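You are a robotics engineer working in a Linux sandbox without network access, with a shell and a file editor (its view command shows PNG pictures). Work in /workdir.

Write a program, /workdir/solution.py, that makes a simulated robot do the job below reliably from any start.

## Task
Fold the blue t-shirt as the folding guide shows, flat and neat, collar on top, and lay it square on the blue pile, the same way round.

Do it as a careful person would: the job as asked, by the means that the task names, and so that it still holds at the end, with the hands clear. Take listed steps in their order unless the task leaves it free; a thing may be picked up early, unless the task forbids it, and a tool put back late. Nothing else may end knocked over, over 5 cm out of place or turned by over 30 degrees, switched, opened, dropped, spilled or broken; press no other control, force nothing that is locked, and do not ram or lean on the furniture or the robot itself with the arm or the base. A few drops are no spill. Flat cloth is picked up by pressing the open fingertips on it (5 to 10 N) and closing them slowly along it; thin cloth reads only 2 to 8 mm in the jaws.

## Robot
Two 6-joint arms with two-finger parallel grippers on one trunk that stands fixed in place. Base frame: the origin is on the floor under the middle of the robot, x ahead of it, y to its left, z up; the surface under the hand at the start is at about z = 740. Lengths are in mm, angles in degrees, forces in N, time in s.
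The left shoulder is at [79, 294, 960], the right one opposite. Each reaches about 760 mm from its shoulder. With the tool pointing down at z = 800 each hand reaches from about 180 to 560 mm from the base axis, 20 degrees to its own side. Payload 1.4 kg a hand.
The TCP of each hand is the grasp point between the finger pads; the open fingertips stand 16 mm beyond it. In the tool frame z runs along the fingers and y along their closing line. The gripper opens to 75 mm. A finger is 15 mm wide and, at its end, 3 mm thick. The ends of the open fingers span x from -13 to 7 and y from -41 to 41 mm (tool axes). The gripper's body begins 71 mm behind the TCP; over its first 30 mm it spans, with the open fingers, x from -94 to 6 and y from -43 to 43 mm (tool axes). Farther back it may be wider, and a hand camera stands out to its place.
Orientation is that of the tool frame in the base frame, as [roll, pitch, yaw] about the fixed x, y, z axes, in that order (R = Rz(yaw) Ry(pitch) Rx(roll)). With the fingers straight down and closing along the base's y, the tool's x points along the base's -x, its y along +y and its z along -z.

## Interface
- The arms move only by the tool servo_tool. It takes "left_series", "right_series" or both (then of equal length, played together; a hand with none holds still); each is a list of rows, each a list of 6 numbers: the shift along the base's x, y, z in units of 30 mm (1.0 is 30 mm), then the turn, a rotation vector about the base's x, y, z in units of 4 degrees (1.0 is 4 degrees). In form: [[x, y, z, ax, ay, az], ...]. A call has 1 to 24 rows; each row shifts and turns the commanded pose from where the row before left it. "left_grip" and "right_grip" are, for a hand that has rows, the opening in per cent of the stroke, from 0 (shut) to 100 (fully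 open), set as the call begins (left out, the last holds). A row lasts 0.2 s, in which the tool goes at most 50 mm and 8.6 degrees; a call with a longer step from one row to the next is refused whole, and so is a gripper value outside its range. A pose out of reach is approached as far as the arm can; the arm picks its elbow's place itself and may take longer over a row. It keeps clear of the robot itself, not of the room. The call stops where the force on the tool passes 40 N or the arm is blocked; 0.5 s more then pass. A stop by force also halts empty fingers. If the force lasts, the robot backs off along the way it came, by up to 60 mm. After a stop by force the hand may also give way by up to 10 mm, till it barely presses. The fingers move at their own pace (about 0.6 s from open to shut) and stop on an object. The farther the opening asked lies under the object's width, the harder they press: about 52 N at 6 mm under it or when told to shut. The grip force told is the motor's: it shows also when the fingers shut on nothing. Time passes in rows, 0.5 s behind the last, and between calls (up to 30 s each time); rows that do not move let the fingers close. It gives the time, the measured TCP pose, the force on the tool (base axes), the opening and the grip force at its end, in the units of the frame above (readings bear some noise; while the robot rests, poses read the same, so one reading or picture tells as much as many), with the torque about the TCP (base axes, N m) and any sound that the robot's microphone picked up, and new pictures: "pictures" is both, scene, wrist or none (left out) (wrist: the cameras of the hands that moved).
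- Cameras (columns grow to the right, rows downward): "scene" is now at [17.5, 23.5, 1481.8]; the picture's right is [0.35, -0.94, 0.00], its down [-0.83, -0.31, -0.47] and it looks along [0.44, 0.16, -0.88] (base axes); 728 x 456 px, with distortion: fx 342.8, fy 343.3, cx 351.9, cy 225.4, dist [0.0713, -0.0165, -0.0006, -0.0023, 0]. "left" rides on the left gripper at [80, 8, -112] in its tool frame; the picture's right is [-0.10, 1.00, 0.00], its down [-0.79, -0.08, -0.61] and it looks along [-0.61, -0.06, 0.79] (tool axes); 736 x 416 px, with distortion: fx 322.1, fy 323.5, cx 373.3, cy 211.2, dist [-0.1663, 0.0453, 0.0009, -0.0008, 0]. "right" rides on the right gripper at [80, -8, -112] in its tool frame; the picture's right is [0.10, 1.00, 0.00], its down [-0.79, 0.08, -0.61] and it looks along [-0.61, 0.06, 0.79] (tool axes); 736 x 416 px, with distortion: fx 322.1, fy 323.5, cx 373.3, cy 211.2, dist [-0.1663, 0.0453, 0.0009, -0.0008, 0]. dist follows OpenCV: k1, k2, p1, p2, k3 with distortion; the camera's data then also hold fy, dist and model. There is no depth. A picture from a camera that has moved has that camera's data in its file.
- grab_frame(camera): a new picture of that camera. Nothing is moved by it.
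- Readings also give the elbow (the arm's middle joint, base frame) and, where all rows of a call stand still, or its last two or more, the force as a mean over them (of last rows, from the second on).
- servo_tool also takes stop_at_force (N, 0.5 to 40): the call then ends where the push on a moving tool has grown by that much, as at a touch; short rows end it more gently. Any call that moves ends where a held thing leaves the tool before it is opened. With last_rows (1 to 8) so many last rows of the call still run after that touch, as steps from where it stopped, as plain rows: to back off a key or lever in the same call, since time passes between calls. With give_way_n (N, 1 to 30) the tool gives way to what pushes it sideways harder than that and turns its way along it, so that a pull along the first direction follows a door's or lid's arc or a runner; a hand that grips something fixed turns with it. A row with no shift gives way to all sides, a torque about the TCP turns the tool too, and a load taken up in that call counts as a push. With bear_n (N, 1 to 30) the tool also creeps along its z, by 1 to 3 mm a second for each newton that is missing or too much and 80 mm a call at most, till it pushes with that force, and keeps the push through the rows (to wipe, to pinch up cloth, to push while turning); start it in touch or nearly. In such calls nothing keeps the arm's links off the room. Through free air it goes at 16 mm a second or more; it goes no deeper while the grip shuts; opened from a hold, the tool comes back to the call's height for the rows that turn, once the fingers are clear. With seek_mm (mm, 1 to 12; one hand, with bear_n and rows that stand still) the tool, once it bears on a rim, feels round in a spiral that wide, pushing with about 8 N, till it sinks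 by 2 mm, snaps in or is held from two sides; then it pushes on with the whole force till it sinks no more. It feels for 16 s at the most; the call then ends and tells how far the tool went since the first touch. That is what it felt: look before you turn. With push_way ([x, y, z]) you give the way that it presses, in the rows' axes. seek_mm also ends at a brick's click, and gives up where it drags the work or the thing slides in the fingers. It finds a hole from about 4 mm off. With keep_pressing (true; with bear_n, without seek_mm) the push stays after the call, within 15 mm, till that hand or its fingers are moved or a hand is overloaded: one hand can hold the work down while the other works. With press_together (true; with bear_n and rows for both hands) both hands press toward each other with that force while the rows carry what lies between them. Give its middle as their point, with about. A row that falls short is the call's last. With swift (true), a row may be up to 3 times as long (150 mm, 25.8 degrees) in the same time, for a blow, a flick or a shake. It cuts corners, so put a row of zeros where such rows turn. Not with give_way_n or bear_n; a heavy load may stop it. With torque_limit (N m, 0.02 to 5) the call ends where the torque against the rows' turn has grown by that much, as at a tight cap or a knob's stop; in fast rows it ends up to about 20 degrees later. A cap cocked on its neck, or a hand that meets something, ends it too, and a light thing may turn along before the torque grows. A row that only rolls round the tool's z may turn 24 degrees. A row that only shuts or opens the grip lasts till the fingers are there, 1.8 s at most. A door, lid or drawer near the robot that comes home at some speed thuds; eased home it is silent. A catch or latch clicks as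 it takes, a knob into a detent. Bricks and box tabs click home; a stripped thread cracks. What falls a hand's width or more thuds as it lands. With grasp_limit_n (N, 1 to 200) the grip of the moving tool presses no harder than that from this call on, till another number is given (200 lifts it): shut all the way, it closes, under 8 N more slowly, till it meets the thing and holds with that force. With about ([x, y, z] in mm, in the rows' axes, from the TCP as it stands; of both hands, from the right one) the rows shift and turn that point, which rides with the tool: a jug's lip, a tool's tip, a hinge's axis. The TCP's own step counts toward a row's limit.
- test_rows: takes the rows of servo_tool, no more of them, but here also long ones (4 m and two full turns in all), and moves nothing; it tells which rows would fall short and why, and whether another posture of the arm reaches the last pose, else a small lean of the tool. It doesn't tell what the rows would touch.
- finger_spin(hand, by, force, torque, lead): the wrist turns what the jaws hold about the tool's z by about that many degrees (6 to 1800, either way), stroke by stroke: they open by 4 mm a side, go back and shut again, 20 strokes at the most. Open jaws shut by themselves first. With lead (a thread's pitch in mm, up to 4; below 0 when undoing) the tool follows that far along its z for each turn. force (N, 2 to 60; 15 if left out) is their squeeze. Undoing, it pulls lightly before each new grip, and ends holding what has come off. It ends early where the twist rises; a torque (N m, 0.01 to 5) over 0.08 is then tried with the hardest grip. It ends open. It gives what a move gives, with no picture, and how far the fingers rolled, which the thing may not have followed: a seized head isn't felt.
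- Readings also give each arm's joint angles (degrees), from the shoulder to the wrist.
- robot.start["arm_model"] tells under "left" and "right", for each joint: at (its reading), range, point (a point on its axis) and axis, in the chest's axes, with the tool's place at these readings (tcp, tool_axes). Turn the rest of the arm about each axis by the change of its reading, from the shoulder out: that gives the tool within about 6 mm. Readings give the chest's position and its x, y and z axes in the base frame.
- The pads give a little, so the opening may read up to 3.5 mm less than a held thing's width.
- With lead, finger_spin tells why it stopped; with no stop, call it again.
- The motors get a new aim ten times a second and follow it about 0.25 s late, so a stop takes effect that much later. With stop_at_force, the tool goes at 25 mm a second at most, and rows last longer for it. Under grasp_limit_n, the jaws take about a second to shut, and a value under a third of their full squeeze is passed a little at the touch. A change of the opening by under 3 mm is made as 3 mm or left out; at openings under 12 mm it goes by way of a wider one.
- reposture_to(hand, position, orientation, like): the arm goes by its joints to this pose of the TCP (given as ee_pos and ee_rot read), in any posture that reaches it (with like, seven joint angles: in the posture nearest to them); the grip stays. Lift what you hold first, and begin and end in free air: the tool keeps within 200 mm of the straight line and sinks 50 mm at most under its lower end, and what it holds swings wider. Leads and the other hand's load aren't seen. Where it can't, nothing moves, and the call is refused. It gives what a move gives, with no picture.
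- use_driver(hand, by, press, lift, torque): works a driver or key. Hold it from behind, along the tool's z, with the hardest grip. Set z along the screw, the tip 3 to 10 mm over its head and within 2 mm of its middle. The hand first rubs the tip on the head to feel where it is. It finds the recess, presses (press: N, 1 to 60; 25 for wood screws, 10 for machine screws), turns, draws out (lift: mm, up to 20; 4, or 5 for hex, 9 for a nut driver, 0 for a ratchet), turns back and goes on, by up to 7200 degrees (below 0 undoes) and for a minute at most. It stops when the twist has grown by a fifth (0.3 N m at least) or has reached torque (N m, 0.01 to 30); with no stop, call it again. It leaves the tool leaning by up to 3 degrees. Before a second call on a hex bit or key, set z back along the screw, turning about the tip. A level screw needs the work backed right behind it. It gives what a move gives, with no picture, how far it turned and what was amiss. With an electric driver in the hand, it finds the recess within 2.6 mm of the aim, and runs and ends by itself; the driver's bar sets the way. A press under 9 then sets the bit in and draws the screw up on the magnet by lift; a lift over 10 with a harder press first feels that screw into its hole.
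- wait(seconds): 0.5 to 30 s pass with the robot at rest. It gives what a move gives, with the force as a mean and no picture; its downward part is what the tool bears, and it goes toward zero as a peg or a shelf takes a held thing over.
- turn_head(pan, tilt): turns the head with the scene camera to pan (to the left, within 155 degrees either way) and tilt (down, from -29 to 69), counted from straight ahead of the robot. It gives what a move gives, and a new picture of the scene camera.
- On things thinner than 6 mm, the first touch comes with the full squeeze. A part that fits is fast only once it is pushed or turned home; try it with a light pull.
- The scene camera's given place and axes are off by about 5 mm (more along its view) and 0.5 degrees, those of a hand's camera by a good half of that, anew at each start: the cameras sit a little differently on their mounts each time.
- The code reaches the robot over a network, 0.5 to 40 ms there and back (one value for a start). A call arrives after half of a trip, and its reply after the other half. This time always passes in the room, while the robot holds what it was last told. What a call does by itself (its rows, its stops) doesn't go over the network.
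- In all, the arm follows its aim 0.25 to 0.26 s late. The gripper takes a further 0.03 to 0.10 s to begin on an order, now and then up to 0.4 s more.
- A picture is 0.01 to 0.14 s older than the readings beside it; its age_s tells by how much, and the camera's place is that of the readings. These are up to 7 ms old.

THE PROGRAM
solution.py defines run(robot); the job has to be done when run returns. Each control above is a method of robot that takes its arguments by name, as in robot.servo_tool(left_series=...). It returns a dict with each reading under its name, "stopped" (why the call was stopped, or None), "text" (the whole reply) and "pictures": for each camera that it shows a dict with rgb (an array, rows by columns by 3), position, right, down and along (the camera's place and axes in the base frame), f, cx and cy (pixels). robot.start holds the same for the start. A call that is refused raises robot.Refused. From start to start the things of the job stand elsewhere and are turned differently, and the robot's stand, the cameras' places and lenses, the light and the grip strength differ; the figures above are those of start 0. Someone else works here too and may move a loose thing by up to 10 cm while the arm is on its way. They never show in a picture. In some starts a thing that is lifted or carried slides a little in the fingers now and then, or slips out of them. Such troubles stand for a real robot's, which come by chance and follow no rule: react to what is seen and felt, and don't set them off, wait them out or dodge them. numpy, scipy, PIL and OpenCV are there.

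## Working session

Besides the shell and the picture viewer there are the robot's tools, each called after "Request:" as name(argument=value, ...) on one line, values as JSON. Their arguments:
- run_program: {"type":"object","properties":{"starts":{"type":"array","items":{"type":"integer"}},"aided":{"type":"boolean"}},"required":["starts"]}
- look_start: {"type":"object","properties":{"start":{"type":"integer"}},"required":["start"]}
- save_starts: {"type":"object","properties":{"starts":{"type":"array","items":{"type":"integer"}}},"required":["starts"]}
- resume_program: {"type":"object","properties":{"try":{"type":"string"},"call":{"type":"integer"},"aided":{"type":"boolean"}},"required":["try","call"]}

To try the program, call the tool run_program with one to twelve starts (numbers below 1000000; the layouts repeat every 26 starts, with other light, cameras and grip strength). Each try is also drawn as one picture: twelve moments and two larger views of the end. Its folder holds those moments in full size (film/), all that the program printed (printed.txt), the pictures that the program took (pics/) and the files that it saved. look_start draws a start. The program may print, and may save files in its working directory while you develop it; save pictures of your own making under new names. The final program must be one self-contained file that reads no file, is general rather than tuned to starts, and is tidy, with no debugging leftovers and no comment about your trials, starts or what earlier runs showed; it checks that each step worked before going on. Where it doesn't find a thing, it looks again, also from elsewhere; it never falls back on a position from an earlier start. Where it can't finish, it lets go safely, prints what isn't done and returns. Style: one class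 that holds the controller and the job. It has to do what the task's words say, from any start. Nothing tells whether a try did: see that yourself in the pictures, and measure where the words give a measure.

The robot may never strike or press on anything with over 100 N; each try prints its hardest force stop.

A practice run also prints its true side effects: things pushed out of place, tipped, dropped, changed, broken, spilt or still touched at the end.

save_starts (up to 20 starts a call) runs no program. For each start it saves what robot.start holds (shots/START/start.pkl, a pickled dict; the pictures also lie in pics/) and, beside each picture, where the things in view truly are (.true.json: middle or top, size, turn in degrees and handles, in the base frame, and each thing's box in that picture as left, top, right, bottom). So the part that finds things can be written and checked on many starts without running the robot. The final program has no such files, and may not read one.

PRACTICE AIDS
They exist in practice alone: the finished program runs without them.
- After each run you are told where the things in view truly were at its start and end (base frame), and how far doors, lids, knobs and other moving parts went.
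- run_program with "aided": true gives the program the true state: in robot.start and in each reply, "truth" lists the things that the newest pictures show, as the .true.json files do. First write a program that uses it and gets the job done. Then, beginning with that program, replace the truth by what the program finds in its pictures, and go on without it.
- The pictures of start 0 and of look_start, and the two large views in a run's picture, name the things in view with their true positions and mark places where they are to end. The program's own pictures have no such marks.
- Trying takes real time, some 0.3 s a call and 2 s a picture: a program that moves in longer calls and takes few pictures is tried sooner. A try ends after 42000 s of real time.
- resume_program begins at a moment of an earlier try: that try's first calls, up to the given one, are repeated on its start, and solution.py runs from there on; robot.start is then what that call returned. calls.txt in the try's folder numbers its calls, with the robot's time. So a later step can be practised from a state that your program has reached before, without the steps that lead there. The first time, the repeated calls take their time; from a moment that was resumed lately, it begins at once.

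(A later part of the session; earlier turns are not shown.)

Request:
run_program(starts=[974,978,960,963,923,966,914,900,961,971], aided=true)

```text
start 974: the program ran to its end; ended at 220 s after 179 calls; force stops 0; side effects: family pile was pushed out of place; picture: runs/115_start974/film.png
truly, at the start (base frame, mm): blue t-shirt middle [435.0, 61.0, 742.0], its own corners (two of the hem, then the upper outer ends) [[248.0, -154.0, 742.0], [171.0, 170.0, 742.0], [487.0, 332.0, 744.0], [605.0, -157.0, 743.0]], the middle of its top edge [632.0, 108.0, 742.0], 100% lying open; folded blue t-shirt middle [418.0, -345.0, 792.0], turned -93.0 degrees; folded blue t-shirt middle [421.0, -354.0, 771.0], turned -92.0 degrees; folded blue t-shirt middle [427.0, -350.0, 750.0], turned -95.0 degrees
truly, at the end (base frame, mm): blue t-shirt middle [383.0, -194.0, 815.0], its own corners (two of the hem, then the upper outer ends) [[465.0, -117.0, 816.0], [501.0, -249.0, 812.0], [425.0, -140.0, 819.0], [441.0, -208.0, 807.0]], the middle of its top edge [492.0, -176.0, 804.0], 28% lying open

start 978: the program ran to its end; ended at 246 s after 200 calls; force stops 0; side effects: family pile was pushed out of place; picture: runs/115_start978/film.png
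truly, at the start (base frame, mm): blue t-shirt middle [464.0, 58.0, 742.0], its own corners (two of the hem, then the upper outer ends) [[225.0, -100.0, 742.0], [238.0, 233.0, 742.0], [588.0, 305.0, 743.0], [568.0, -199.0, 743.0]], the middle of its top edge [666.0, 50.0, 742.0], 100% lying open; folded blue t-shirt middle [330.0, -466.0, 792.0], turned -81.0 degrees; folded blue t-shirt middle [336.0, -467.0, 771.0], turned -80.0 degrees; folded blue t-shirt middle [341.0, -461.0, 750.0], turned -83.0 degrees
truly, at the end (base frame, mm): blue t-shirt middle [280.0, -191.0, 817.0], its own corners (two of the hem, then the upper outer ends) [[354.0, -144.0, 808.0], [366.0, -252.0, 813.0], [354.0, -163.0, 814.0], [317.0, -244.0, 817.0]], the middle of its top edge [399.0, -187.0, 804.0], 29% lying open; folded blue t-shirt middle [296.0, -188.0, 792.0], turned -92.0 degrees; folded blue t-shirt middle [301.0, -193.0, 771.0], turned -91.0 degrees

start 960: the program ran to its end; ended at 237 s after 186 calls; force stops 0; side effects: family pile was pushed out of place; picture: runs/115_start960/film.png
truly, at the start (base frame, mm): blue t-shirt middle [454.0, -22.0, 742.0], its own corners (two of the hem, then the upper outer ends) [[218.0, -183.0, 742.0], [227.0, 150.0, 742.0], [573.0, 227.0, 742.0], [563.0, -277.0, 743.0]], the middle of its top edge [657.0, -27.0, 742.0], 100% lying open; folded blue t-shirt middle [338.0, -425.0, 792.0], turned -98.0 degrees; folded blue t-shirt middle [340.0, -433.0, 771.0], turned -97.0 degrees; folded blue t-shirt middle [346.0, -430.0, 750.0], turned -100.0 degrees
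truly, at the end (base frame, mm): blue t-shirt middle [325.0, -197.0, 816.0], its own corners (two of the hem, then the upper outer ends) [[407.0, -160.0, 807.0], [413.0, -263.0, 811.0], [381.0, -171.0, 820.0], [365.0, -241.0, 815.0]], the middle of its top edge [441.0, -211.0, 804.0], 29% lying open; folded blue t-shirt middle [343.0, -200.0, 792.0], turned -99.0 degrees; folded blue t-shirt middle [346.0, -208.0, 771.0], turned -98.0 degrees

start 963: the program ran to its end; ended at 217 s after 172 calls; force stops 0; side effects: family pile was pushed out of place; picture: runs/115_start963/film.png
truly, at the start (base frame, mm): blue t-shirt middle [520.0, 118.0, 742.0], its own corners (two of the hem, then the upper outer ends) [[339.0, -103.0, 742.0], [253.0, 218.0, 742.0], [565.0, 391.0, 743.0], [696.0, -96.0, 743.0]], the middle of its top edge [715.0, 170.0, 742.0], 100% lying open; folded blue t-shirt middle [438.0, -241.0, 792.0], turned -85.0 degrees; folded blue t-shirt middle [444.0, -244.0, 771.0], turned -84.0 degrees; folded blue t-shirt middle [450.0, -240.0, 750.0], turned -87.0 degrees
truly, at the end (base frame, mm): blue t-shirt middle [414.0, -192.0, 814.0], its own corners (two of the hem, then the upper outer ends) [[485.0, -145.0, 807.0], [499.0, -221.0, 807.0], [463.0, -146.0, 815.0], [408.0, -145.0, 813.0]], the middle of its top edge [543.0, -193.0, 804.0], 32% lying open

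start 923: the program ran to its end; ended at 242 s after 202 calls; force stops 0; side effects: family pile was pushed out of place; picture: runs/115_start923/film.png
truly, at the start (base frame, mm): blue t-shirt middle [482.0, -13.0, 742.0], its own corners (two of the hem, then the upper outer ends) [[258.0, -190.0, 742.0], [242.0, 143.0, 742.0], [584.0, 245.0, 743.0], [608.0, -259.0, 743.0]], the middle of its top edge [684.0, -3.0, 742.0], 100% lying open; folded blue t-shirt middle [482.0, -486.0, 792.0], turned -83.0 degrees; folded blue t-shirt middle [489.0, -487.0, 771.0], turned -82.0 degrees; folded blue t-shirt middle [494.0, -481.0, 750.0], turned -85.0 degrees
truly, at the end (base frame, mm): blue t-shirt middle [442.0, -204.0, 819.0], its own corners (two of the hem, then the upper outer ends) [[538.0, -118.0, 813.0], [507.0, -220.0, 807.0], [498.0, -209.0, 831.0], [504.0, -244.0, 809.0]], the middle of its top edge [558.0, -183.0, 804.0], 29% lying open

start 966: the program ran to its end; ended at 228 s after 197 calls; force stops 0; side effects: family pile was pushed out of place; picture: runs/115_start966/film.png
truly, at the start (base frame, mm): blue t-shirt middle [510.0, 69.0, 742.0], its own corners (two of the hem, then the upper outer ends) [[289.0, -112.0, 742.0], [268.0, 220.0, 742.0], [608.0, 328.0, 743.0], [639.0, -176.0, 743.0]], the middle of its top edge [712.0, 81.0, 742.0], 100% lying open; folded blue t-shirt middle [449.0, -331.0, 792.0], turned -65.0 degrees; folded blue t-shirt middle [455.0, -340.0, 771.0], turned -64.0 degrees; folded blue t-shirt middle [458.0, -331.0, 750.0], turned -67.0 degrees
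truly, at the end (base frame, mm): blue t-shirt middle [395.0, -203.0, 817.0], its own corners (two of the hem, then the upper outer ends) [[487.0, -152.0, 807.0], [480.0, -241.0, 806.0], [418.0, -149.0, 817.0], [449.0, -253.0, 824.0]], the middle of its top edge [516.0, -200.0, 804.0], 28% lying open

start 914: the program ran to its end; ended at 228 s after 194 calls; force stops 0; side effects: family pile was pushed out of place; picture: runs/115_start914/film.png
truly, at the start (base frame, mm): blue t-shirt middle [510.0, 69.0, 742.0], its own corners (two of the hem, then the upper outer ends) [[289.0, -112.0, 742.0], [268.0, 220.0, 742.0], [608.0, 328.0, 743.0], [639.0, -176.0, 743.0]], the middle of its top edge [712.0, 81.0, 742.0], 100% lying open; folded blue t-shirt middle [449.0, -331.0, 792.0], turned -65.0 degrees; folded blue t-shirt middle [455.0, -340.0, 771.0], turned -64.0 degrees; folded blue t-shirt middle [458.0, -331.0, 750.0], turned -67.0 degrees
truly, at the end (base frame, mm): blue t-shirt middle [386.0, -206.0, 819.0], its own corners (two of the hem, then the upper outer ends) [[470.0, -167.0, 807.0], [460.0, -218.0, 808.0], [421.0, -170.0, 825.0], [457.0, -224.0, 814.0]], the middle of its top edge [504.0, -200.0, 804.0], 28% lying open

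start 900: the program ran to its end; ended at 204 s after 177 calls; force stops 0; side effects: family pile was pushed out of place; picture: runs/115_start900/film.png
truly, at the start (base frame, mm): blue t-shirt middle [464.0, 58.0, 742.0], its own corners (two of the hem, then the upper outer ends) [[225.0, -100.0, 742.0], [238.0, 233.0, 742.0], [588.0, 305.0, 743.0], [568.0, -199.0, 743.0]], the middle of its top edge [666.0, 50.0, 742.0], 100% lying open; folded blue t-shirt middle [330.0, -466.0, 792.0], turned -81.0 degrees; folded blue t-shirt middle [336.0, -467.0, 771.0], turned -80.0 degrees; folded blue t-shirt middle [341.0, -461.0, 750.0], turned -83.0 degrees
truly, at the end (base frame, mm): blue t-shirt middle [278.0, -186.0, 819.0], its own corners (two of the hem, then the upper outer ends) [[370.0, -171.0, 808.0], [321.0, -227.0, 805.0], [361.0, -145.0, 818.0], [314.0, -224.0, 815.0]], the middle of its top edge [407.0, -178.0, 804.0], 28% lying open; folded blue t-shirt middle [304.0, -185.0, 792.0], turned -94.0 degrees; folded blue t-shirt middle [308.0, -191.0, 771.0], turned -93.0 degrees

start 961: the program ran to its end; ended at 209 s after 171 calls; force stops 0; side effects: family pile was pushed out of place; picture: runs/115_start961/film.png
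truly, at the start (base frame, mm): blue t-shirt middle [440.0, 33.0, 742.0], its own corners (two of the hem, then the upper outer ends) [[222.0, -151.0, 742.0], [196.0, 181.0, 742.0], [535.0, 294.0, 743.0], [574.0, -210.0, 743.0]], the middle of its top edge [642.0, 49.0, 742.0], 100% lying open; folded blue t-shirt middle [317.0, -274.0, 792.0], turned -85.0 degrees; folded blue t-shirt middle [324.0, -278.0, 771.0], turned -84.0 degrees; folded blue t-shirt middle [328.0, -273.0, 750.0], turned -87.0 degrees
truly, at the end (base frame, mm): blue t-shirt middle [306.0, -201.0, 817.0], its own corners (two of the hem, then the upper outer ends) [[393.0, -151.0, 807.0], [387.0, -235.0, 812.0], [331.0, -151.0, 823.0], [370.0, -241.0, 820.0]], the middle of its top edge [428.0, -209.0, 803.0], 27% lying open

start 971: the program ran to its end; ended at 267 s after 196 calls; force stops 0; side effects: family pile was pushed out of place; picture: runs/115_start971/film.png
truly, at the start (base frame, mm): blue t-shirt middle [496.0, -63.0, 742.0], its own corners (two of the hem, then the upper outer ends) [[271.0, -238.0, 742.0], [258.0, 94.0, 742.0], [600.0, 194.0, 743.0], [620.0, -311.0, 743.0]], the middle of its top edge [698.0, -55.0, 742.0], 100% lying open; folded blue t-shirt middle [330.0, -359.0, 792.0], turned -99.0 degrees; folded blue t-shirt middle [332.0, -368.0, 771.0], turned -98.0 degrees; folded blue t-shirt middle [338.0, -365.0, 750.0], turned -100.0 degrees
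truly, at the end (base frame, mm): blue t-shirt middle [313.0, -180.0, 816.0], its own corners (two of the hem, then the upper outer ends) [[418.0, -141.0, 807.0], [351.0, -261.0, 815.0], [357.0, -142.0, 815.0], [359.0, -225.0, 811.0]], the middle of its top edge [432.0, -199.0, 804.0], 29% lying open; folded blue t-shirt middle [330.0, -186.0, 792.0], turned -94.0 degrees; folded blue t-shirt middle [336.0, -191.0, 771.0], turned -93.0 degrees
```

```bash
cd /workdir/dev; ls; ls ../runs | tail -30; wc -l core.py acts.py; cat fin.sh mk.sh
```

```text
a30.py
acts.py
acts_old.py
acts_v10.py
acts_v11.py
acts_v12.py
acts_v13.py
acts_v14.py
acts_v15.py
acts_v16.py
acts_v17.py
acts_v18.py
acts_v19.py
acts_v2.py
acts_v20.py
acts_v3.py
acts_v4.py
acts_v5.py
acts_v6.py
acts_v7.py
acts_v8.py
acts_v9.py
all.sh
bot2.py
ck.py
cm.py
cm2.py
core.py
core_v10.py
core_v11.py
core_v12.py
core_v13.py
core_v14.py
core_v15.py
core_v16.py
core_v17.py
core_v18.py
core_v19.py
core_v20.py
core_v3.py
core_v4.py
core_v5.py
core_v6.py
core_v7.py
core_v8.py
core_v9.py
crop.py
ct.py
devtail.py
dry.py
dry2.py
e1.py
e10.py
e11.py
e12.py
e13.py
e14.py
e15.py
e16.py
e17.py
e18.py
e19.py
e2.py
e20.py
e21.py
e22.py
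e23.py
e24.py
e25.py
e26.py
e27.py
e28.py
e29.py
e3.py
e30.py
e4.py
e5.py
e6.py
e7.py
e8.py
e9.py
ed.py
ends.py
fake.py
fe.py
fin.py
fin.sh
fp.py
fp2.py
fp3.py
fs.py
fs2.py
ft.py
g2.py
gd.py
gw.py
hc.py
hem.py
hm.py
hm2.py
hm3.py
kin.py
lay.py
lay.sh
lib.py
ly.py
mk.sh
mont.py
neck.py
nk.py
off.py
off2.py
p1.py
p10.py
p11.py
p12.py
p2.py
p3.py
p4.py
p5.py
p6.py
p7.py
p8.py
p9.py
pf.py
pinches.py
pk.py
pks.py
pl3.py
pr.py
pr2.py
pu.py
rep.py
rl.py
score.py
see.py
seq.py
sh.py
sheet.py
side.py
sl.py
slv.py
sq2.py
sq3.py
stack.py
strips.py
sw.py
t1.py
t2.py
t3.py
t4.py
tops.py
topv.py
tu.py
tv.py
tz.py
ua.py
ul.py
vis.py
wd.py
wp.py
zoom.py
113_start788
113_start793
113_start799
113_start803
113_start906
113_start932
113_start958
113_start964
114_start968
114_start969
114_start970
114_start971
114_start972
114_start973
114_start974
114_start975
114_start976
114_start977
114_start978
114_start984
115_start900
115_start914
115_start923
115_start960
115_start961
115_start963
115_start966
115_start971
115_start974
115_start978
  397 core.py
  602 acts.py
  999 total
cd /workdir/dev; (cat core.py acts.py; printf '\n\ndef run(robot):\n    ShirtFolder(robot).run()\n') > ../solution.py
cd /workdir/dev; cat core.py acts.py devtail.py "$@" > ../solution.py
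```

```bash
cd /workdir/dev; cat acts.py
```

```text
    def look_for(self, thing, found):
        """Looks till a thing is found, with the head turned another way if need be."""
        for pan, tilt in ((15, 55), (-30, 55), (0, 45), (-8, 62)):
            if found(self.look()):
                return
            self.state = self.robot.turn_head(pan=pan, tilt=tilt)
        raise Failed(thing + ' is not to be seen')

    def see_shirt(self):
        self.look_for('the shirt or the pile', lambda _: self.pile and self.find_shirt() > 0.4)

    def rim(self, side, first=-30, last=440):
        """The edge of one half of the shirt, in the shirt's frame and mirrored to the left."""
        points = into(self.shirt, self.scene.edge)
        points = points.real + 1j * side * points.imag
        return points[(points.real > first) & (points.real < last) & (points.imag > 40) & (points.imag < 290)]

    def on_shirt(self, side, point):
        return out_of(self.shirt, complex(point.real, side * point.imag))

    def see_packet(self, heading):
        """Finds the folded shirt on the table: its frame near a heading, its size, and its cloth in that frame."""
        self.look(4)
        mask = cv2.morphologyEx(self.scene.bare, cv2.MORPH_OPEN, disc(3))
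        count, labels, stats, _ = cv2.connectedComponentsWithStats(mask)
        if count < 2:
            raise Failed('the folded shirt is not to be seen')
        cloth = self.scene.grid[labels == 1 + stats[1:, cv2.CC_STAT_AREA].argmax()]
        (x, y), _, angle = cv2.minAreaRect(np.float32(xy(cloth)))
        frame = complex(x, y), max(turn(angle + np.arange(4) * 90), key=lambda h: (h / heading).real)
        low, high = [complex(*np.percentile(xy(into(frame, cloth)), share, 0)) for share in (3, 97)]
        frame = out_of(frame, (low + high) / 2), frame[1]
        self.packet = SimpleNamespace(frame=frame, size=(high - low) / 0.94, cloth=into(frame, cloth))

    def see_strip(self, frame, height):
        """The cloth that lies along the axis of a frame, in that frame."""
        self.look(height)
        cloth = into(frame, self.scene.grid[cv2.morphologyEx(self.scene.bare, cv2.MORPH_OPEN, disc(2)) > 0])
        cloth = cloth[(abs(cloth.imag) < 160) & (cloth.real < 425)]
        if len(cloth) < 1000:
            raise Failed('the shirt is not to be seen')
        return cloth

    # ---- handling cloth ----

    def press(self, paths, force, **options):
        """Leads the hands through their poses while they bear down on what is under them."""
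        done = self.move(paths, bear_n=force, push_way=[0, 0, -1], **options)
        for hand in paths:
            self.aim[hand] = self.shifted(hand, rise=self.measured(hand)[0][2] - self.aim[hand][0][2] - 4 * done)
        return done

    def touch(self, hands):
        """Lowers the hands, step by step, till they rest on what is under them."""
        for _ in range(16):
            loads = {hand: self.state[hand + '_ft_force'][2] for hand in hands}
            hands = [hand for hand, load in loads.items() if not 5 < load < 15]
            if not hands:
                return True
            self.move({hand: [self.shifted(hand, rise=np.clip((loads[hand] - 10) / 3, -3, 1.5))] for hand in hands})
        return False

    def pinch(self, grips, bite, opening, tilt, thickness=3):
        """Pinches cloth by an edge: one finger pins it, bite away from the edge, and the other one comes in to it,
        kept low by the tilt. grips gives each hand's (edge, outward normal, heading, pitch). Gives the places that
        are pinned, or None if the cloth is not there as the head saw it."""
        def over(hand, height):
            edge, normal, heading, pitch = grips[hand]
            return pose(edge - normal * (bite - half.real), level + height, heading, pitch * heading - tilt * normal)

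        half = opening / 2 * turn(tilt)
        level = max(half.imag + 1, thickness - half.imag)
        paths = {hand: self.swing(hand, self.easy(hand, *parts(*over(hand, 110)))) + [over(hand, 24)] for hand in grips}
        if not self.move(paths, opening=opening, pictures='wrist'):
            return None
        pictures = self.state['pictures']
        lags = {hand: self.lag(hand) * [0.5, 0.5, 1] for hand in grips}
        for touched in (False, True):               # the felt height of the table sharpens what the pictures tell
            found = {hand: self.locate(hand, pictures[hand], grip[0]) for hand, grip in grips.items()}
            if min(match for _, match in found.values()) < 0.75:
                return None
            for hand, (shift, _) in found.items():
                self.correct(hand, np.r_[xy(shift), 0])
            if touched and max(abs(shift) for shift, _ in found.values()) < 6:
                break
            paths = {hand: [self.shifted(hand, rise=16), over(hand, 16)] * touched for hand in grips}
            for hand in grips:
                position, rotation = over(hand, 4 if touched else 12)
                paths[hand].append((position - lags[hand], rotation))
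            if not (self.move(paths, speed=100) and self.touch(grips)):
                return None
            for hand in grips:
                self.correct(hand, [0, 0, parts(*self.measured(hand))[1] - level])
        places = {hand: parts(*self.measured(hand))[0] - grip[1] * half.real for hand, grip in grips.items()}
        paths = {hand: [self.shifted(hand, heading * 3 * (pitch < 0) - normal * half.real, -0.6 * half.imag)]
                 for hand, (_, normal, heading, pitch) in grips.items()}
        if not (self.press(paths, 11, speed=40, opening=0, rest=1, grasp_limit_n=45) and self.holds(grips, -1)):
            self.stay(grips, 2, opening=0, grasp_limit_n=200)
        return places

    def pitch_for(self, hand, place, heading, lean, pitches):
        """The first of these pitches at which a hand reaches a place on the table, if any."""
        beyond = place + 15 * unit(place - SHOULDER[hand])
        for pitch in pitches:
            descent = [pose(beyond, height, heading, lean + pitch * heading) for height in (30, 0)]
            if self.solve(hand, descent) is not None:
                return pitch
        return None

    def let_go(self, hands):
        self.stay(hands, 1, opening=max(22, *[min(75, self.state[hand + '_gripper_width']) for hand in hands]))
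        self.move({hand: [self.easy(hand, *parts(*self.shifted(hand, rise=45)))] for hand in hands}, speed=100)
        self.park(hands)

    def slide(self, places, shift, opening):
        """Presses open fingertips on the shirt and draws it along the table."""
        paths = {}
        for hand, place in places.items():
            far = max(place, place + shift, key=lambda point: abs(point - SHOULDER[hand]))
            stance = parts(*self.easy(hand, far, 0, unit(far - SHOULDER[hand])))[2:]
            paths[hand] = self.swing(hand, self.easy(hand, place, 70, *stance)) + [pose(place, 11, *stance)]
        if self.move(paths, opening=opening) and self.touch(places):
            self.press({hand: [self.shifted(hand, shift)] for hand in places}, 6, speed=60)
        self.park(list(places))
        self.shirt = self.shirt[0] + 0.7 * shift, self.shirt[1]
        self.see_shirt()

    def hem_x(self):
        return min(self.on_shirt(side, 80j).real + self.offset[hand][0] for hand, side in SIDE.items())

    def catch(self):
        """A place on the foot of what stands on the tips of the collar, if anything does."""
        other = cv2.morphologyEx(1 - (self.scene.table | self.scene.cloth), cv2.MORPH_OPEN, disc(8))
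        other = into(self.shirt, self.scene.grid[other > 0])
        other = other[(abs(other.real - 460) < 60) & (abs(other.imag) < 200)]
        if abs(other.real + 1j * abs(other.imag) - COLLAR[1]).min(initial=np.inf) > 8.5:
            return None
        return out_of(self.shirt, other[(other.real + abs(other.imag - other.imag.mean())).argmin()])

    def free_collar(self):
        """Holds the shirt down and eases the guide off its collar, which would drag it along."""
        foot = self.catch()
        for depth in (24, 36):
            if self.catch() is None:
                return
            pusher, holder = sorted(HANDS, key=lambda hand: abs(foot - SHOULDER[hand]))
            hem = self.on_shirt(SIDE[holder], 55 + 45j)
            hover, hold = [self.easy(holder, hem, height, self.shirt[1]) for height in (70, 11)]
            height, *stance = self.low(pusher, foot + depth, 20, unit(foot - SHOULDER[pusher]), 0j)
            push = [pose(foot + 0.3 * (height - 20) + step, height, *stance) for step in (-20, depth, -20)]
            above = self.easy(pusher, foot - 20, height + 40, *stance)
            if (self.move({holder: self.swing(holder, hover) + [hold]}, opening=75) and self.touch([holder])
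                    and self.move({pusher: self.swing(pusher, above)}, opening=60)):
                self.move({pusher: push}, speed=60)
            self.park([pusher])
            self.park([holder])
            self.see_shirt()

    def make_room(self, places, opening, slack):
        """Draws the shirt away, by places near its shoulders, if its hem lies too near the robot's base."""
        for allowed in (slack, 7):
            short = HEM_X - self.hem_x()
            if short <= allowed:
                return
            points = [out_of(self.shirt, place) for place in places]
            hands = HANDS if len(points) == 2 else [HANDS[int(points[0].imag < 0)]]
            self.slide(dict(zip(hands, points)), short + 5, opening)

    def draw_near(self):
        """Draws the spread shirt nearer, by places near its hem, if it lies far."""
        spare = self.hem_x() - max(HEM_X + 25, self.table_edge() + 25)
        if spare > 25:
            self.slide({hand: self.on_shirt(side, 50 + 115j) for hand, side in SIDE.items()}, -spare, 50)

    # ---- sides and sleeves in ----

    def low(self, hand, tip, height, heading, lean):
        """A pose just over the cloth, leaning as its reach asks for and high enough for the hand's camera."""
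        heading, lean = parts(*self.easy(hand, tip, 50, heading, lean))[2:]
        return max(height, 40 - pose(tip, 0, heading, lean)[1][2] @ CAMERA), heading, lean

    def turn_in(self, hand, edge, normal, goal, goal_normal, grip, height, back=0):
        """Takes the cloth by an edge and carries that edge over to a goal, like a page. Tells whether it got there."""
        place = edge - normal * (grip[0] - grip[1] / 2)
        heading, last = [1j * n * np.sign((1j * n).real) for n in (normal, goal_normal)]
        pitches = np.interp(place.real, [200, 290], [-18, 0]), 0, 10, 20, 30, 36, 42
        pitch = self.pitch_for(hand, place, heading, -grip[2] * normal, pitches)
        places = None if pitch is None else self.pinch({hand: (edge, normal, heading, pitch)}, *grip)
        if places is None or not self.holds([hand]):
            return False
        start = places[hand]
        end = out_of((goal, goal_normal), np.conj(into((edge, normal), start)))
        drop, _, lean = self.low(hand, end + 15 * goal_normal, height, last, min(pitch, 0) * last - back * goal_normal)
        way, path = (end - start) / self.shirt[1], []
        for share in np.arange(1, 11) / 10:
            gone = complex(way.real * min(1, 3 * share), way.imag * (0.35 * (1 - np.cos(np.pi * share)) + 0.3 * share))
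            arch = 0.4 * abs(way) * np.sin(np.pi * share) + drop * share
            path.append(self.easy(hand, start + self.shirt[1] * gone, arch, heading * (last / heading) ** share,
                                  pitch * heading * (1 - share) + lean * share))
        return self.move({hand: path}, speed=200) and self.holds([hand], 0.5)

    def draw(self, hand, shift):
        tip, *stance = parts(*self.shifted(hand, shift))
        self.move({hand: [pose(tip, *self.low(hand, tip, *stance))]}, speed=120)

    def lay_off(self, hand, shift):
        """Lets an edge go and brushes it down."""
        self.stay([hand], 1, opening=22)
        self.draw(hand, shift)

    def fold_corner(self, side):
        hand = HANDS[side < 0]
        for bite, opening, tilt in ((26, 36, 3), (28, 42, 7), (35, 30, 0), (32, 48, 4), (44, 40, 2), (0, 0, 0)):
            corner = max(self.rim(side, -30, 90), key=lambda point: point.imag - 0.4 * point.real, default=0j)
            if corner.imag < 118 and self.halves[side] is None:
                return
            if not opening:
                raise Failed('the hem\'s corner cannot be folded in')
            outward = 1j * side * self.shirt[1]
            tab = max(16, NEAREST - self.on_shirt(side, 165j).real, NEAREST - self.on_shirt(side, 30j).real)
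            edge = self.on_shirt(side, corner + 6 - 4j if corner.real > 20 and corner.imag < 158 else tab + 165j)
            gap = abs(along(out_of(self.pile, ring(FOLDED, FOLDED))) - edge).min()
            grip = max(bite, opening + 34 - gap), opening, tilt
            goal = self.on_shirt(side, tab + 1j * (2 * HEM_CREASE - 165))
            if self.turn_in(hand, edge, outward, goal, -outward, grip, 24, 10):
                self.lay_off(hand, -15 * outward)
            self.let_go([hand])
            self.halves[side] = None
            self.see_shirt()

    def find_cuff(self, side):
        """A point on the cuff near its outer end, and the cuff's direction, in the terms of rim."""
        rim, cuff = self.rim(side, 170, 400), unit(BODY[2] - BODY[3])
        tip = max(rim, key=lambda point: point.imag + 0.15 * point.real, default=0j)
        gap = abs(rim - tip)
        hem = rim[(gap > 18) & (gap < 80) & (rim.real < tip.real - 0.5 * gap)]
        if len(hem) < 10:
            return BODY[3] + 31 * cuff, cuff
        run = cuff * np.sqrt(unit(np.sum(((hem - hem.mean()) / cuff) ** 2)))
        return hem.mean() + run * (((tip - hem.mean()) / run).real + 35), run

    def fold_sleeve(self, side):
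        hand, cuff = HANDS[side < 0], unit(BODY[2] - BODY[3])
        for grip in ((16, 28, 0), (18, 30, 0), (24, 38, 6), (35, 30, 0)):
            edge, run = self.find_cuff(side)
            goal = np.conj(BODY[3] + 35 * cuff) + 2j * (SLEEVE_CREASE + 14)
            origin, inward = self.shirt[0], -1j * side * self.shirt[1]
            skew = turn(np.interp(abs(self.on_shirt(side, edge) - SHOULDER[hand]), [520, 620], [0, -45]))
            normal, last = [self.on_shirt(side, n) - origin for n in (-1j * run * skew, np.conj(-1j * cuff * skew))]
            edge, goal = self.on_shirt(side, edge), self.on_shirt(side, goal)
            if self.turn_in(hand, edge, normal, goal, last, grip, 34 - 7 * side):
                self.look()
                rim = self.rim(side, 190, 410)
                widths = (rim.imag + 0.08 * (400 - rim.real))[rim.imag < 140]
                slack = 2 * (np.percentile(widths, 70) - SLEEVE_CREASE) if len(widths) > 10 else 30
                self.draw(hand, np.clip(slack, 14, 50) * inward)
                self.lay_off(hand, 15 * inward)
            self.let_go([hand])
            self.see_shirt()
            if np.sum(self.rim(side, 170, 400).imag > 170) < 15:
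< truncated lines 261-361 >
...bs(self.packet.size - PACKET) > 55:
            raise Failed('the hem did not come to lie at the collar')

    # ---- turn over, on the pile ----

    def turn_round(self):
        """Turns the folded shirt on the table, under the left hand's spread fingertips, till its fold lies far."""
        goal = max(353, self.table_edge() + 111) + 115j, turn(172)
        for slack in (1, 1, 1.2, 1.5):
            pivot, heading = out_of(self.packet.frame, PIVOT), self.packet.frame[1]
            angle = (np.angle(goal[1] / heading, deg=True) + 120) % 360 - 120
            if abs(angle) < 14 * slack and abs(pivot - goal[0]) < 28 * slack:
                return
            shift, arm = goal[0] - pivot, pivot - SHOULDER['left']
            shift += unit(shift) * min(10, 0.3 * abs(shift))
            pitch, windup = [np.interp(abs(arm), [465, 500, 570], values) for values in ([0, 15, 32], [105, 55, 35])]
            angle = min(1.04 * angle + np.copysign(13, angle), windup + 108 + np.angle((arm + shift) / arm, deg=True))
            first = unit(arm) * turn(-min(angle / 2, windup))

            def stage(height, share, back=0):
                way = first * turn(angle * share - back)
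                return pose(pivot + shift * share, height, way, pitch * max(0, 1 - 2 * share) * way)

            above = self.swing('left', self.easy('left', pivot, 80, first, pitch * first))
            if self.move({'left': above + [stage(20, 0)]}, opening=75) and self.touch(['left']):
                level = parts(*self.aim['left'])[1]
                untwist = stage(level, 1, np.copysign(13, angle))       # the upper layers run ahead of the lower ones
                self.press({'left': [stage(level, share) for share in np.arange(1, 13) / 12] + [untwist]}, 6)
            self.park(['left'])
            self.see_packet(goal[1])
        raise Failed('the folded shirt cannot be turned round')

    def plan_push(self, goal, lever, gap):
        """The one push on a side of the pile that brings it nearest to a goal: for each stage the right hand's poses,
        and where the pile gets to. Between the spread fingers it goes the way that it faces, like a cart."""
        def beside(frame, away, height):
            outward = normal * frame[1]
            tip = frame[0] + outward * (abs(110 * normal.real + 88 * normal.imag) + away)
            if normal == -1:
                return pose(tip, height, -outward, -38 * outward)
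            arm = tip - SHOULDER['right']
            lean = np.interp(abs(arm) + 0.4 * height, [450, 600], [0, 34]) * unit(arm) - 12 * outward
            sideways = (lean / outward).imag
            return pose(tip + 0.9j * sideways * outward, height + 0.65 * abs(sideways), outward, lean)

        def stage(frames, first):
            bend = np.angle(frames[-1][1] / frames[0][1], deg=True) / abs(frames[-1][0] - frames[0][0])
            aside = 1j * np.clip(75 * bend, -20, 20)                        # farther out, a finger would slip off
            steps = (0, first, 120), (0, first, 6), (0, 0, 10), (1, 0, 10), (2, 0, 10), (2, 28, 10), (2, 28, 130)
            return [beside(frames[index], away + aside, height) for index, away, height in steps]

        sides = [1j, -1, -1j] + [1] * (self.pile_height == PILE_HEIGHT)     # never over the laid shirt
        normals, bends, swerves, lengths, shares = np.meshgrid(
            sides, np.r_[np.linspace(-0.2, 0.2, 9), -0.5, -0.35, 0.35, 0.5], np.linspace(-0.27, 0.27, 7),
            np.arange(15, 400, 8), np.linspace(0, 1, 7), indexing='ij')
        headings = self.pile[1] * turn(lengths * shares * (bends + swerves * (1 - shares)))
        origins = self.pile[0] - normals * lengths / 6 * (headings.cumsum(-1) - (headings + self.pile[1]) / 2)
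        misses = np.hypot(abs(origins - goal[0]), lever * abs(headings - goal[1]))
        misses = (misses + 25 * abs(bends) + 15 * abs(swerves))[..., -1]
        pushes = [kind + (misses[kind].argmin(),) for kind in np.ndindex(misses.shape[:3])]
        for push in sorted(pushes, key=lambda push: misses[push]):
            normal, frames = normals[push][0], list(zip(origins[push], headings[push]))
            stages = stage(frames[:3], gap), stage(frames[2:5], 28), stage(frames[4:], 28)
            path = stages[0][:-1] + stages[1][1:-1] + stages[2][1:]
            nearest = min((position + rotation @ part)[0] for position, rotation in path for part in (CAMERA, WRIST))
            if nearest > 232 and self.solve('right', path) is not None:
                return stages, frames[2::2]
        raise Failed('the pile is out of reach')

    def push(self, stages, ends):
        """Pushes the pile's lowest shirt, feeling for the table before each stage. Tells whether it got to the end."""
        if not self.move({'right': self.swing('right', stages[0][0])}, opening=75):
            return False
        for stage, end, most, trend in zip(stages, ends, (16, 9, 9), (-0.3, 0.4, 0.4)):
            sag = np.clip(self.lag('right'), [0, 0, -6], [0, 0, 1.5])
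            path = [(position - sag, rotation) for position, rotation in stage[1:-1]]
            if not (self.move({'right': path[:1]}, speed=110) and self.touch(['right'])):
                return False
            felt = parts(*self.measured('right'))[1] - 38 * abs(path[0][1][2, 1])
            if felt > most:                         # that is a shirt, not the table
                return False
            self.correct('right', [0, 0, felt])
            rises = np.linspace(0, [0, 0, trend * felt], len(path))     # the readings' error changes along the way
            if not self.move({'right': [(p + rise, r) for (p, r), rise in zip(path, rises)]}, speed=110):
                return False
            self.pile = end
            if self.pile_height == PILE_HEIGHT and self.look() and not close_to(self.pile, end, 44):
                return False
        return self.move({'right': stages[-1][-1:]}, speed=110)

    def shift_pile(self, goal, lever, arrived):
        """Pushes the pile along the table toward a goal till it has arrived, within a slack that grows. The longer
        the lever, the more the heading counts beside the place."""
        stops = 0
        for slack in (22, 31, 35, 38, 41, 43, 45):
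            if arrived(self.pile, slack):
                return
            if stops == 3 or slack == 45:
                break
            self.correct('right', -self.offset['right'])
            gap = 74 if stops else 54
            stages, ends = self.plan_push(goal, lever, gap)
            if abs(ends[-1][0] - self.pile[0]) < 30 and not arrived(ends[-1], 40):
                back = goal[0] - 200j * np.sign(goal[0].imag + 330)         # there is no room to steer: back up
                stages, ends = self.plan_push((back, goal[1]), lever, gap)
            stops += not self.push(stages, ends)
            self.park(['right'])
            self.look_for('the pile', bool)
        raise Failed('the pile cannot be pushed to its place')

    def take_fold(self):
        """Takes the folded shirt by both ends of its fold. Gives the grips' middle, half their span and its length."""
        for grip in ((32, 44, 13, 6), (34, 46, 9, 6), (36, 48, 12, 6), (36, 46, 4, 6)):
            self.see_packet(self.packet.frame[1])
            frame, cloth = self.packet.frame, self.packet.cloth
            end = np.percentile(cloth.real, 1) - 2
            band = cloth.imag[cloth.real < end + 28]
            places = [complex(max(end, cloth.real[abs(cloth.imag - aside) < 4].min(initial=0) - 3), aside)
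                      for aside in (band.min() + 23, band.max() - 23)]      # the fold may lie aslant
            held = self.take_end(*out_of(frame, np.array(places)), 1, grip, 3)
            if held:
                return held[0], held[1] + 6, cloth.real.max() - end
        raise Failed('the folded shirt cannot be taken')

    def laying(self, length, end, aside=0, lead=0):
        """The way on which the hanging shirt's collar is drawn onto the pile's far end and the rest is laid down."""
        lean = np.interp(self.pile[0].real, [295, 345], [5, 22])
        steps = ((145, length + 25, 0), (145, length - 55, 0), (85, length - 70, 0.2), (20, length - 118, 0.4),
                 (-42, 56, 0.8), (end, 24, 1))
        return [(out_of(self.pile, out + 1j * (7 + aside) * (1 - 0.7 * share)), self.pile[1], PILE_HEIGHT + height,
                 share * lean, lead * 1j ** (1 + share)) for out, height, share in steps]

    def in_reach(self, pile, slack):
        """Whether both hands reach over a pile, and it leaves them room at the folded shirt."""
        arm = out_of(pile, -105 - 80j) - SHOULDER['right']
        return (np.angle(pile[1] / arm, deg=True) < np.interp(abs(arm), [220, 320], [10, 24])
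                and abs(out_of(pile, 145 + 74j) - SHOULDER['left']) < 668 + 0.75 * slack
                and self.packet.frame[0].imag - out_of(pile, ring(FOLDED, FOLDED)).imag.max() > 211 - slack / 2)

    def collar_miss(self, bare):
        """By how much the collar's end of the shirt that is being laid lies beyond and to the left of its place, and
        by how many degrees it is turned. bare is the pile's edge as it was without the shirt."""
        view = self.view(self.robot.grab_frame(camera='scene')['pictures']['scene'], PILE_HEIGHT + 5)
        new, edge = cKDTree(xy(bare)).query(xy(view.edge))[0] > 4, into(self.pile, view.edge)
        collar = edge.real[(abs(edge.imag) < 60) & (abs(edge.real - 120) < 60)]
        sides = edge.imag[new & (abs(edge.imag) < 170) & (abs(edge.real - 120) < 55)]
        if len(collar) == 0:
            return 0, 0, 0
        left, right = sides.max(initial=80), sides.min(initial=-80)
        if self.sample(view, view.cloth | view.table, out_of(self.pile, 100 + 1j * np.arange(65, 110))).mean() < 0.5:
            left = right + 190                      # the left hand hides that shoulder
        model = along(ring(COLLAR, COLLAR) - COLLAR[-1], 3)
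        necks, angles = np.meshgrid(np.arange(80, 140, 2)[:, None] + 1j * np.arange(-44, 45, 2), np.arange(-14, 15))
        guesses = out_of((necks[..., None], turn(angles[..., None])), model[model.real > -0.5])
        gaps = cKDTree(xy(edge)).query(xy(guesses), distance_upper_bound=8)[0].clip(0, 8).mean(-1)
        return np.median(collar) - 105, (left + right) / 2, angles.flat[gaps.argmin()] * (gaps.min() < 4.5)

    def lay_on_pile(self):
        """Lifts the shirt by its fold, so that it turns over, lays it on the pile face up and draws it straight."""
        middle, half, length = self.take_fold()
        bare = self.view(self.scene.picture, PILE_HEIGHT + 5).edge
        heading, end, aside, lead = -self.packet.frame[1], -66, 0, 0
        self.carry(half, [(middle + out * heading, heading, height, 0)
                          for out, height in ((-20, 110), (-30, 180), (-30, PILE_HEIGHT + length + 25))])
        for allowed in (1, 1.2, np.inf):            # one grip may be deeper than the other, which skews the shirt
            way = self.laying(length, end, aside, lead)
            half = self.carry_taut(self.carry_taut(half, way[:1]), way[1:])
            beyond, left, angle = self.collar_miss(bare)
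            if max(abs(left) / 32, abs(angle) / np.clip(11 + 0.4 * beyond, 9.5, 13.5)) < allowed:
                break
            self.carry(half, way[-2::-1])
            aside, lead = aside - 0.7 * (left - angle), lead - 0.9 * angle - 0.1 * left
        for share in (0.8, 0.8, 1, 1, 1, 1):
            hands = into(self.pile, np.mean([parts(*self.measured(hand))[0] for hand in HANDS])).real
            pull = max(0, share * (0.75 * max(beyond, 2 * beyond - 6) + 0.25 * (hands - LAID_END)))
            shift = 0.3 * (3.5 * angle - left) * (abs(angle) > 2)
            if pull < 2 and max(abs(left), 1.25 * abs(angle)) < max(5, 3 - beyond):
                break
            pull = min(pull, end.real - LAID_END + 17)
            swerve = np.clip(0.4 * (left + shift), -pull - 3, pull + 3)
            end, lead = complex(end.real - pull, np.clip(end.imag + shift, -7, 7)), lead - swerve
            if not self.move(self.abreast(half, self.laying(length, end, aside, lead)[-1:]), speed=60):
                break
            beyond, left, angle = self.collar_miss(bare)
        self.stay(HANDS, 1, opening=32)
        back = -np.clip(self.pile[0].real - 305, 0, 10) * self.pile[1]
        self.move({hand: [self.shifted(hand, back, 14)] for hand in HANDS}, speed=90)
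        self.park()
        self.check_laid(bare)

    def check_laid(self, bare):
        beyond, left, angle = self.collar_miss(bare)
        under, self.pile_height = self.pile, PILE_HEIGHT + 22
        seen = self.look()
        self.pile, self.uppermost = under, (into(under, self.pile[0]), self.pile[1] / under[1])
        if not seen or abs(self.uppermost[0] - PRINT_LEAD) > 35 or max(abs(beyond), abs(left), 1.5 * abs(angle)) > 17:
            raise Failed('the shirt did not come to lie square on the pile')
        edge = into(self.pile, self.view(self.scene.picture, PILE_HEIGHT + 5).edge)
        if np.sum((abs(edge.real - 40) < 80) & (abs(edge.imag) > 125) & (abs(edge.imag) < 200)) > 15:
            raise Failed('a side of the shirt has come unfolded')

    def put_pile_back(self):
        if self.home:
            home, self.home = self.home, None
            goal = complex(max(home[0].real, PILE_X), home[0].imag), home[1]
            self.shift_pile(goal, 115, lambda pile, slack: close_to(pile, home, slack))

    def work(self):
        self.park()
        self.state = self.robot.turn_head(pan=-8, tilt=62)
        self.see_shirt()
        self.free_collar()
        self.draw_near()
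        self.make_room([375 + 115j, 375 - 115j], 50, 0)
        self.fold_side(1)
        self.fold_side(-1)
        self.fold_hem()
        self.turn_round()
        self.home = self.pile
        x, y = np.clip(self.pile[0].real - 50, 320, 430), min(-200, self.packet.frame[0].imag - 318)
        self.shift_pile((complex(x, y), turn(np.interp(x, [320, 400, 430], [-5, 0, 8]))), 160, self.in_reach)
        self.lay_on_pile()
        self.put_pile_back()

    def give_up(self):
        """Sets down what the hands hold, takes them away and puts the pile back."""
        for hand in HANDS:
            self.aim[hand] = self.measured(hand)
        held = [hand for hand in HANDS if self.state[hand + '_gripper_width'] < 20]
        if held:
            down = {hand: [self.shifted(hand, rise=min(0, 110 - parts(*self.aim[hand])[1]))] for hand in held}
            self.move(down, speed=100)
            self.stay(held, 1, opening=30)
        self.park()
        self.put_pile_back()

    def run(self):
        for step, undone in ((self.work, 'The job is not finished:'), (self.give_up, 'Tidying up is not finished:')):
            try:
                return step()
            except (Failed, self.robot.Refused) as trouble:
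                print(undone, trouble)
```

```bash
cd /workdir/dev; sed -n 258,365p acts.py
```

```text
            self.let_go([hand])
            self.see_shirt()
            if np.sum(self.rim(side, 170, 400).imag > 170) < 15:
                return
        raise Failed('a sleeve cannot be folded in')

    def fold_side(self, side):
        self.fold_corner(side)
        self.fold_sleeve(side)
        self.fold_corner(side)                      # in case it fell back
        rim = self.rim(side, 20, 400)
        slope, width = np.polyfit(rim.real, rim.imag, 1) if len(rim) > 50 else (0, SLEEVE_CREASE)
        self.halves[side] = [1j * width, 420 + 1j * (width + 420 * slope)]

    # ---- hem up to the collar ----

    def take_end(self, left, right, end, grip, least):
        """Pinches the near (-1) or far (1) end of the cloth at two places and tries the grips with a small lift.
        Gives their middle and half their distance, or None."""
        across, grips = unit(left - right), {}
        normal = -1j * end * across
        for (hand, side), edge in zip(SIDE.items(), (left, right)):
            pitch = self.pitch_for(hand, edge - normal * (grip[0] - grip[1] / 2), -side * across, -grip[2] * normal,
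                                   (25 if abs(left - right) > 134 else 30, 30, 34, 38, 42))
            if pitch is None:
                return None
            grips[hand] = edge, normal, -side * across, pitch
        places = self.pinch(grips, *grip)
        if places and self.holds(HANDS, least):
            middle, half = (places['left'] + places['right']) / 2, abs(places['left'] - places['right']) / 2
            up, down = [self.abreast(half, [(middle, -1j * across, height, 0)]) for height in (34, 12)]
            if self.move(up, speed=150) and self.holds(HANDS, 0.8 * least):
                return middle, half
            self.move(down, speed=150)
        return self.let_go(HANDS)

    def abreast(self, half, way):
        """Poses of the hands side by side. Each step of the way is (middle, heading, height, forward lean) and may
        add by how much the left hand leads (forward + i up) and the right one lags."""
        def place(hand, side, middle, heading, height, lean, lead=0j):
            return self.easy(hand, middle + side * (lead.real + 1j * half) * heading, height + side * lead.imag,
                             -1j * side * heading, (lean - 30j * side) * heading)

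        return {hand: [place(hand, side, *step) for step in way] for hand, side in SIDE.items()}

    def carry(self, half, way):
        if not self.move(self.abreast(half, way), speed=150):
            raise Failed('the hands were stopped while carrying the shirt')

    def carry_taut(self, half, way):
        """Carries, then draws the hands apart till the cloth holds them back. Gives half their new span."""
        def span(place):
            return np.linalg.norm(place('left')[0] - place('right')[0])

        self.carry(half, way)
        for _ in range(4):
            if span(self.aim.get) - span(self.measured) > 6:
                break
            half += 3
            self.carry(half, way[-1:])
        return half

    def take_hem(self):
        """Takes the narrowed shirt by both ends of its hem. Gives the grips' middle and half their span."""
        for grip in ((28, 36, 2, 7), (30, 40, -2, 7), (32, 44, 7, 7), (38, 32, 0, 7)):
            self.make_room([385], 30, 7)
            places = [self.on_shirt(side, 1j * max(self.halves[side][0].imag - 24, 54)) for side in (1, -1)]
            held = self.take_end(*places, -1, grip, 1.25)
            if held:
                return held[0], held[1] + 3
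            self.see_shirt()
        raise Failed('the hem cannot be taken')

    def fold_hem(self):
        def arc(aside=0, lead=0):
            first, last, shares = complex(-fold, lift), complex(end - fold, drop), np.arange(1, 9) / 8
            return [(top + (fold + spoke.real + 1j * aside * share) * heading, heading, spoke.imag, 20 - 40 * share,
                     lead * unit(spoke)) for spoke, share in zip(first * (last / first) ** shares, shares)]

        lift, drop = 200, 34
        (middle, half), heading = self.take_hem(), self.shirt[1]
        top = middle + (240 - middle.real) * heading
        self.carry(half, [(middle, heading, 70, 10), (top, heading, lift, 20)])
        cloth = self.see_strip((top, heading), 3)
        origin = np.percentile(cloth.real, 99.9) - 442
        shoulders = np.percentile(cloth.imag[cloth.real > origin + 370], [1, 99])
        if np.ptp(shoulders) > 150:
            heading = heading * unit(origin + 390 + 1j * shoulders.mean())
        fold, end = origin + 215, origin + HEM_END
        way = arc()
        self.carry(half, way)
        cloth = self.see_strip(way[-1][:2], 20)
        sides = cloth.imag[abs(cloth.real + 15) < 25]
        left = np.clip((sides.max(initial=0) + sides.min(initial=0)) / 2, -15, 15)
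        skew = np.clip(sum(side * cloth.real[side * cloth.imag > 45].min(initial=0) for side in (1, -1)), -25, 25)
        if abs(left) > 9 or abs(skew) > 10:         # one grip is deeper or farther in than the other: lay it anew
            self.carry(half, way[-2:2:-1])
            way = arc(-1.5 * left, -0.7 * skew)
            self.carry(half, way[3:])
        self.stay(HANDS, 1, opening=24)
        self.carry(half, [(way[-1][0] + 20 * heading, *way[-1][1:])])
        self.park()
        self.see_packet(heading)
        if abs(self.packet.size - PACKET) > 55:
            raise Failed('the hem did not come to lie at the collar')

    # ---- turn over, on the pile ----
```

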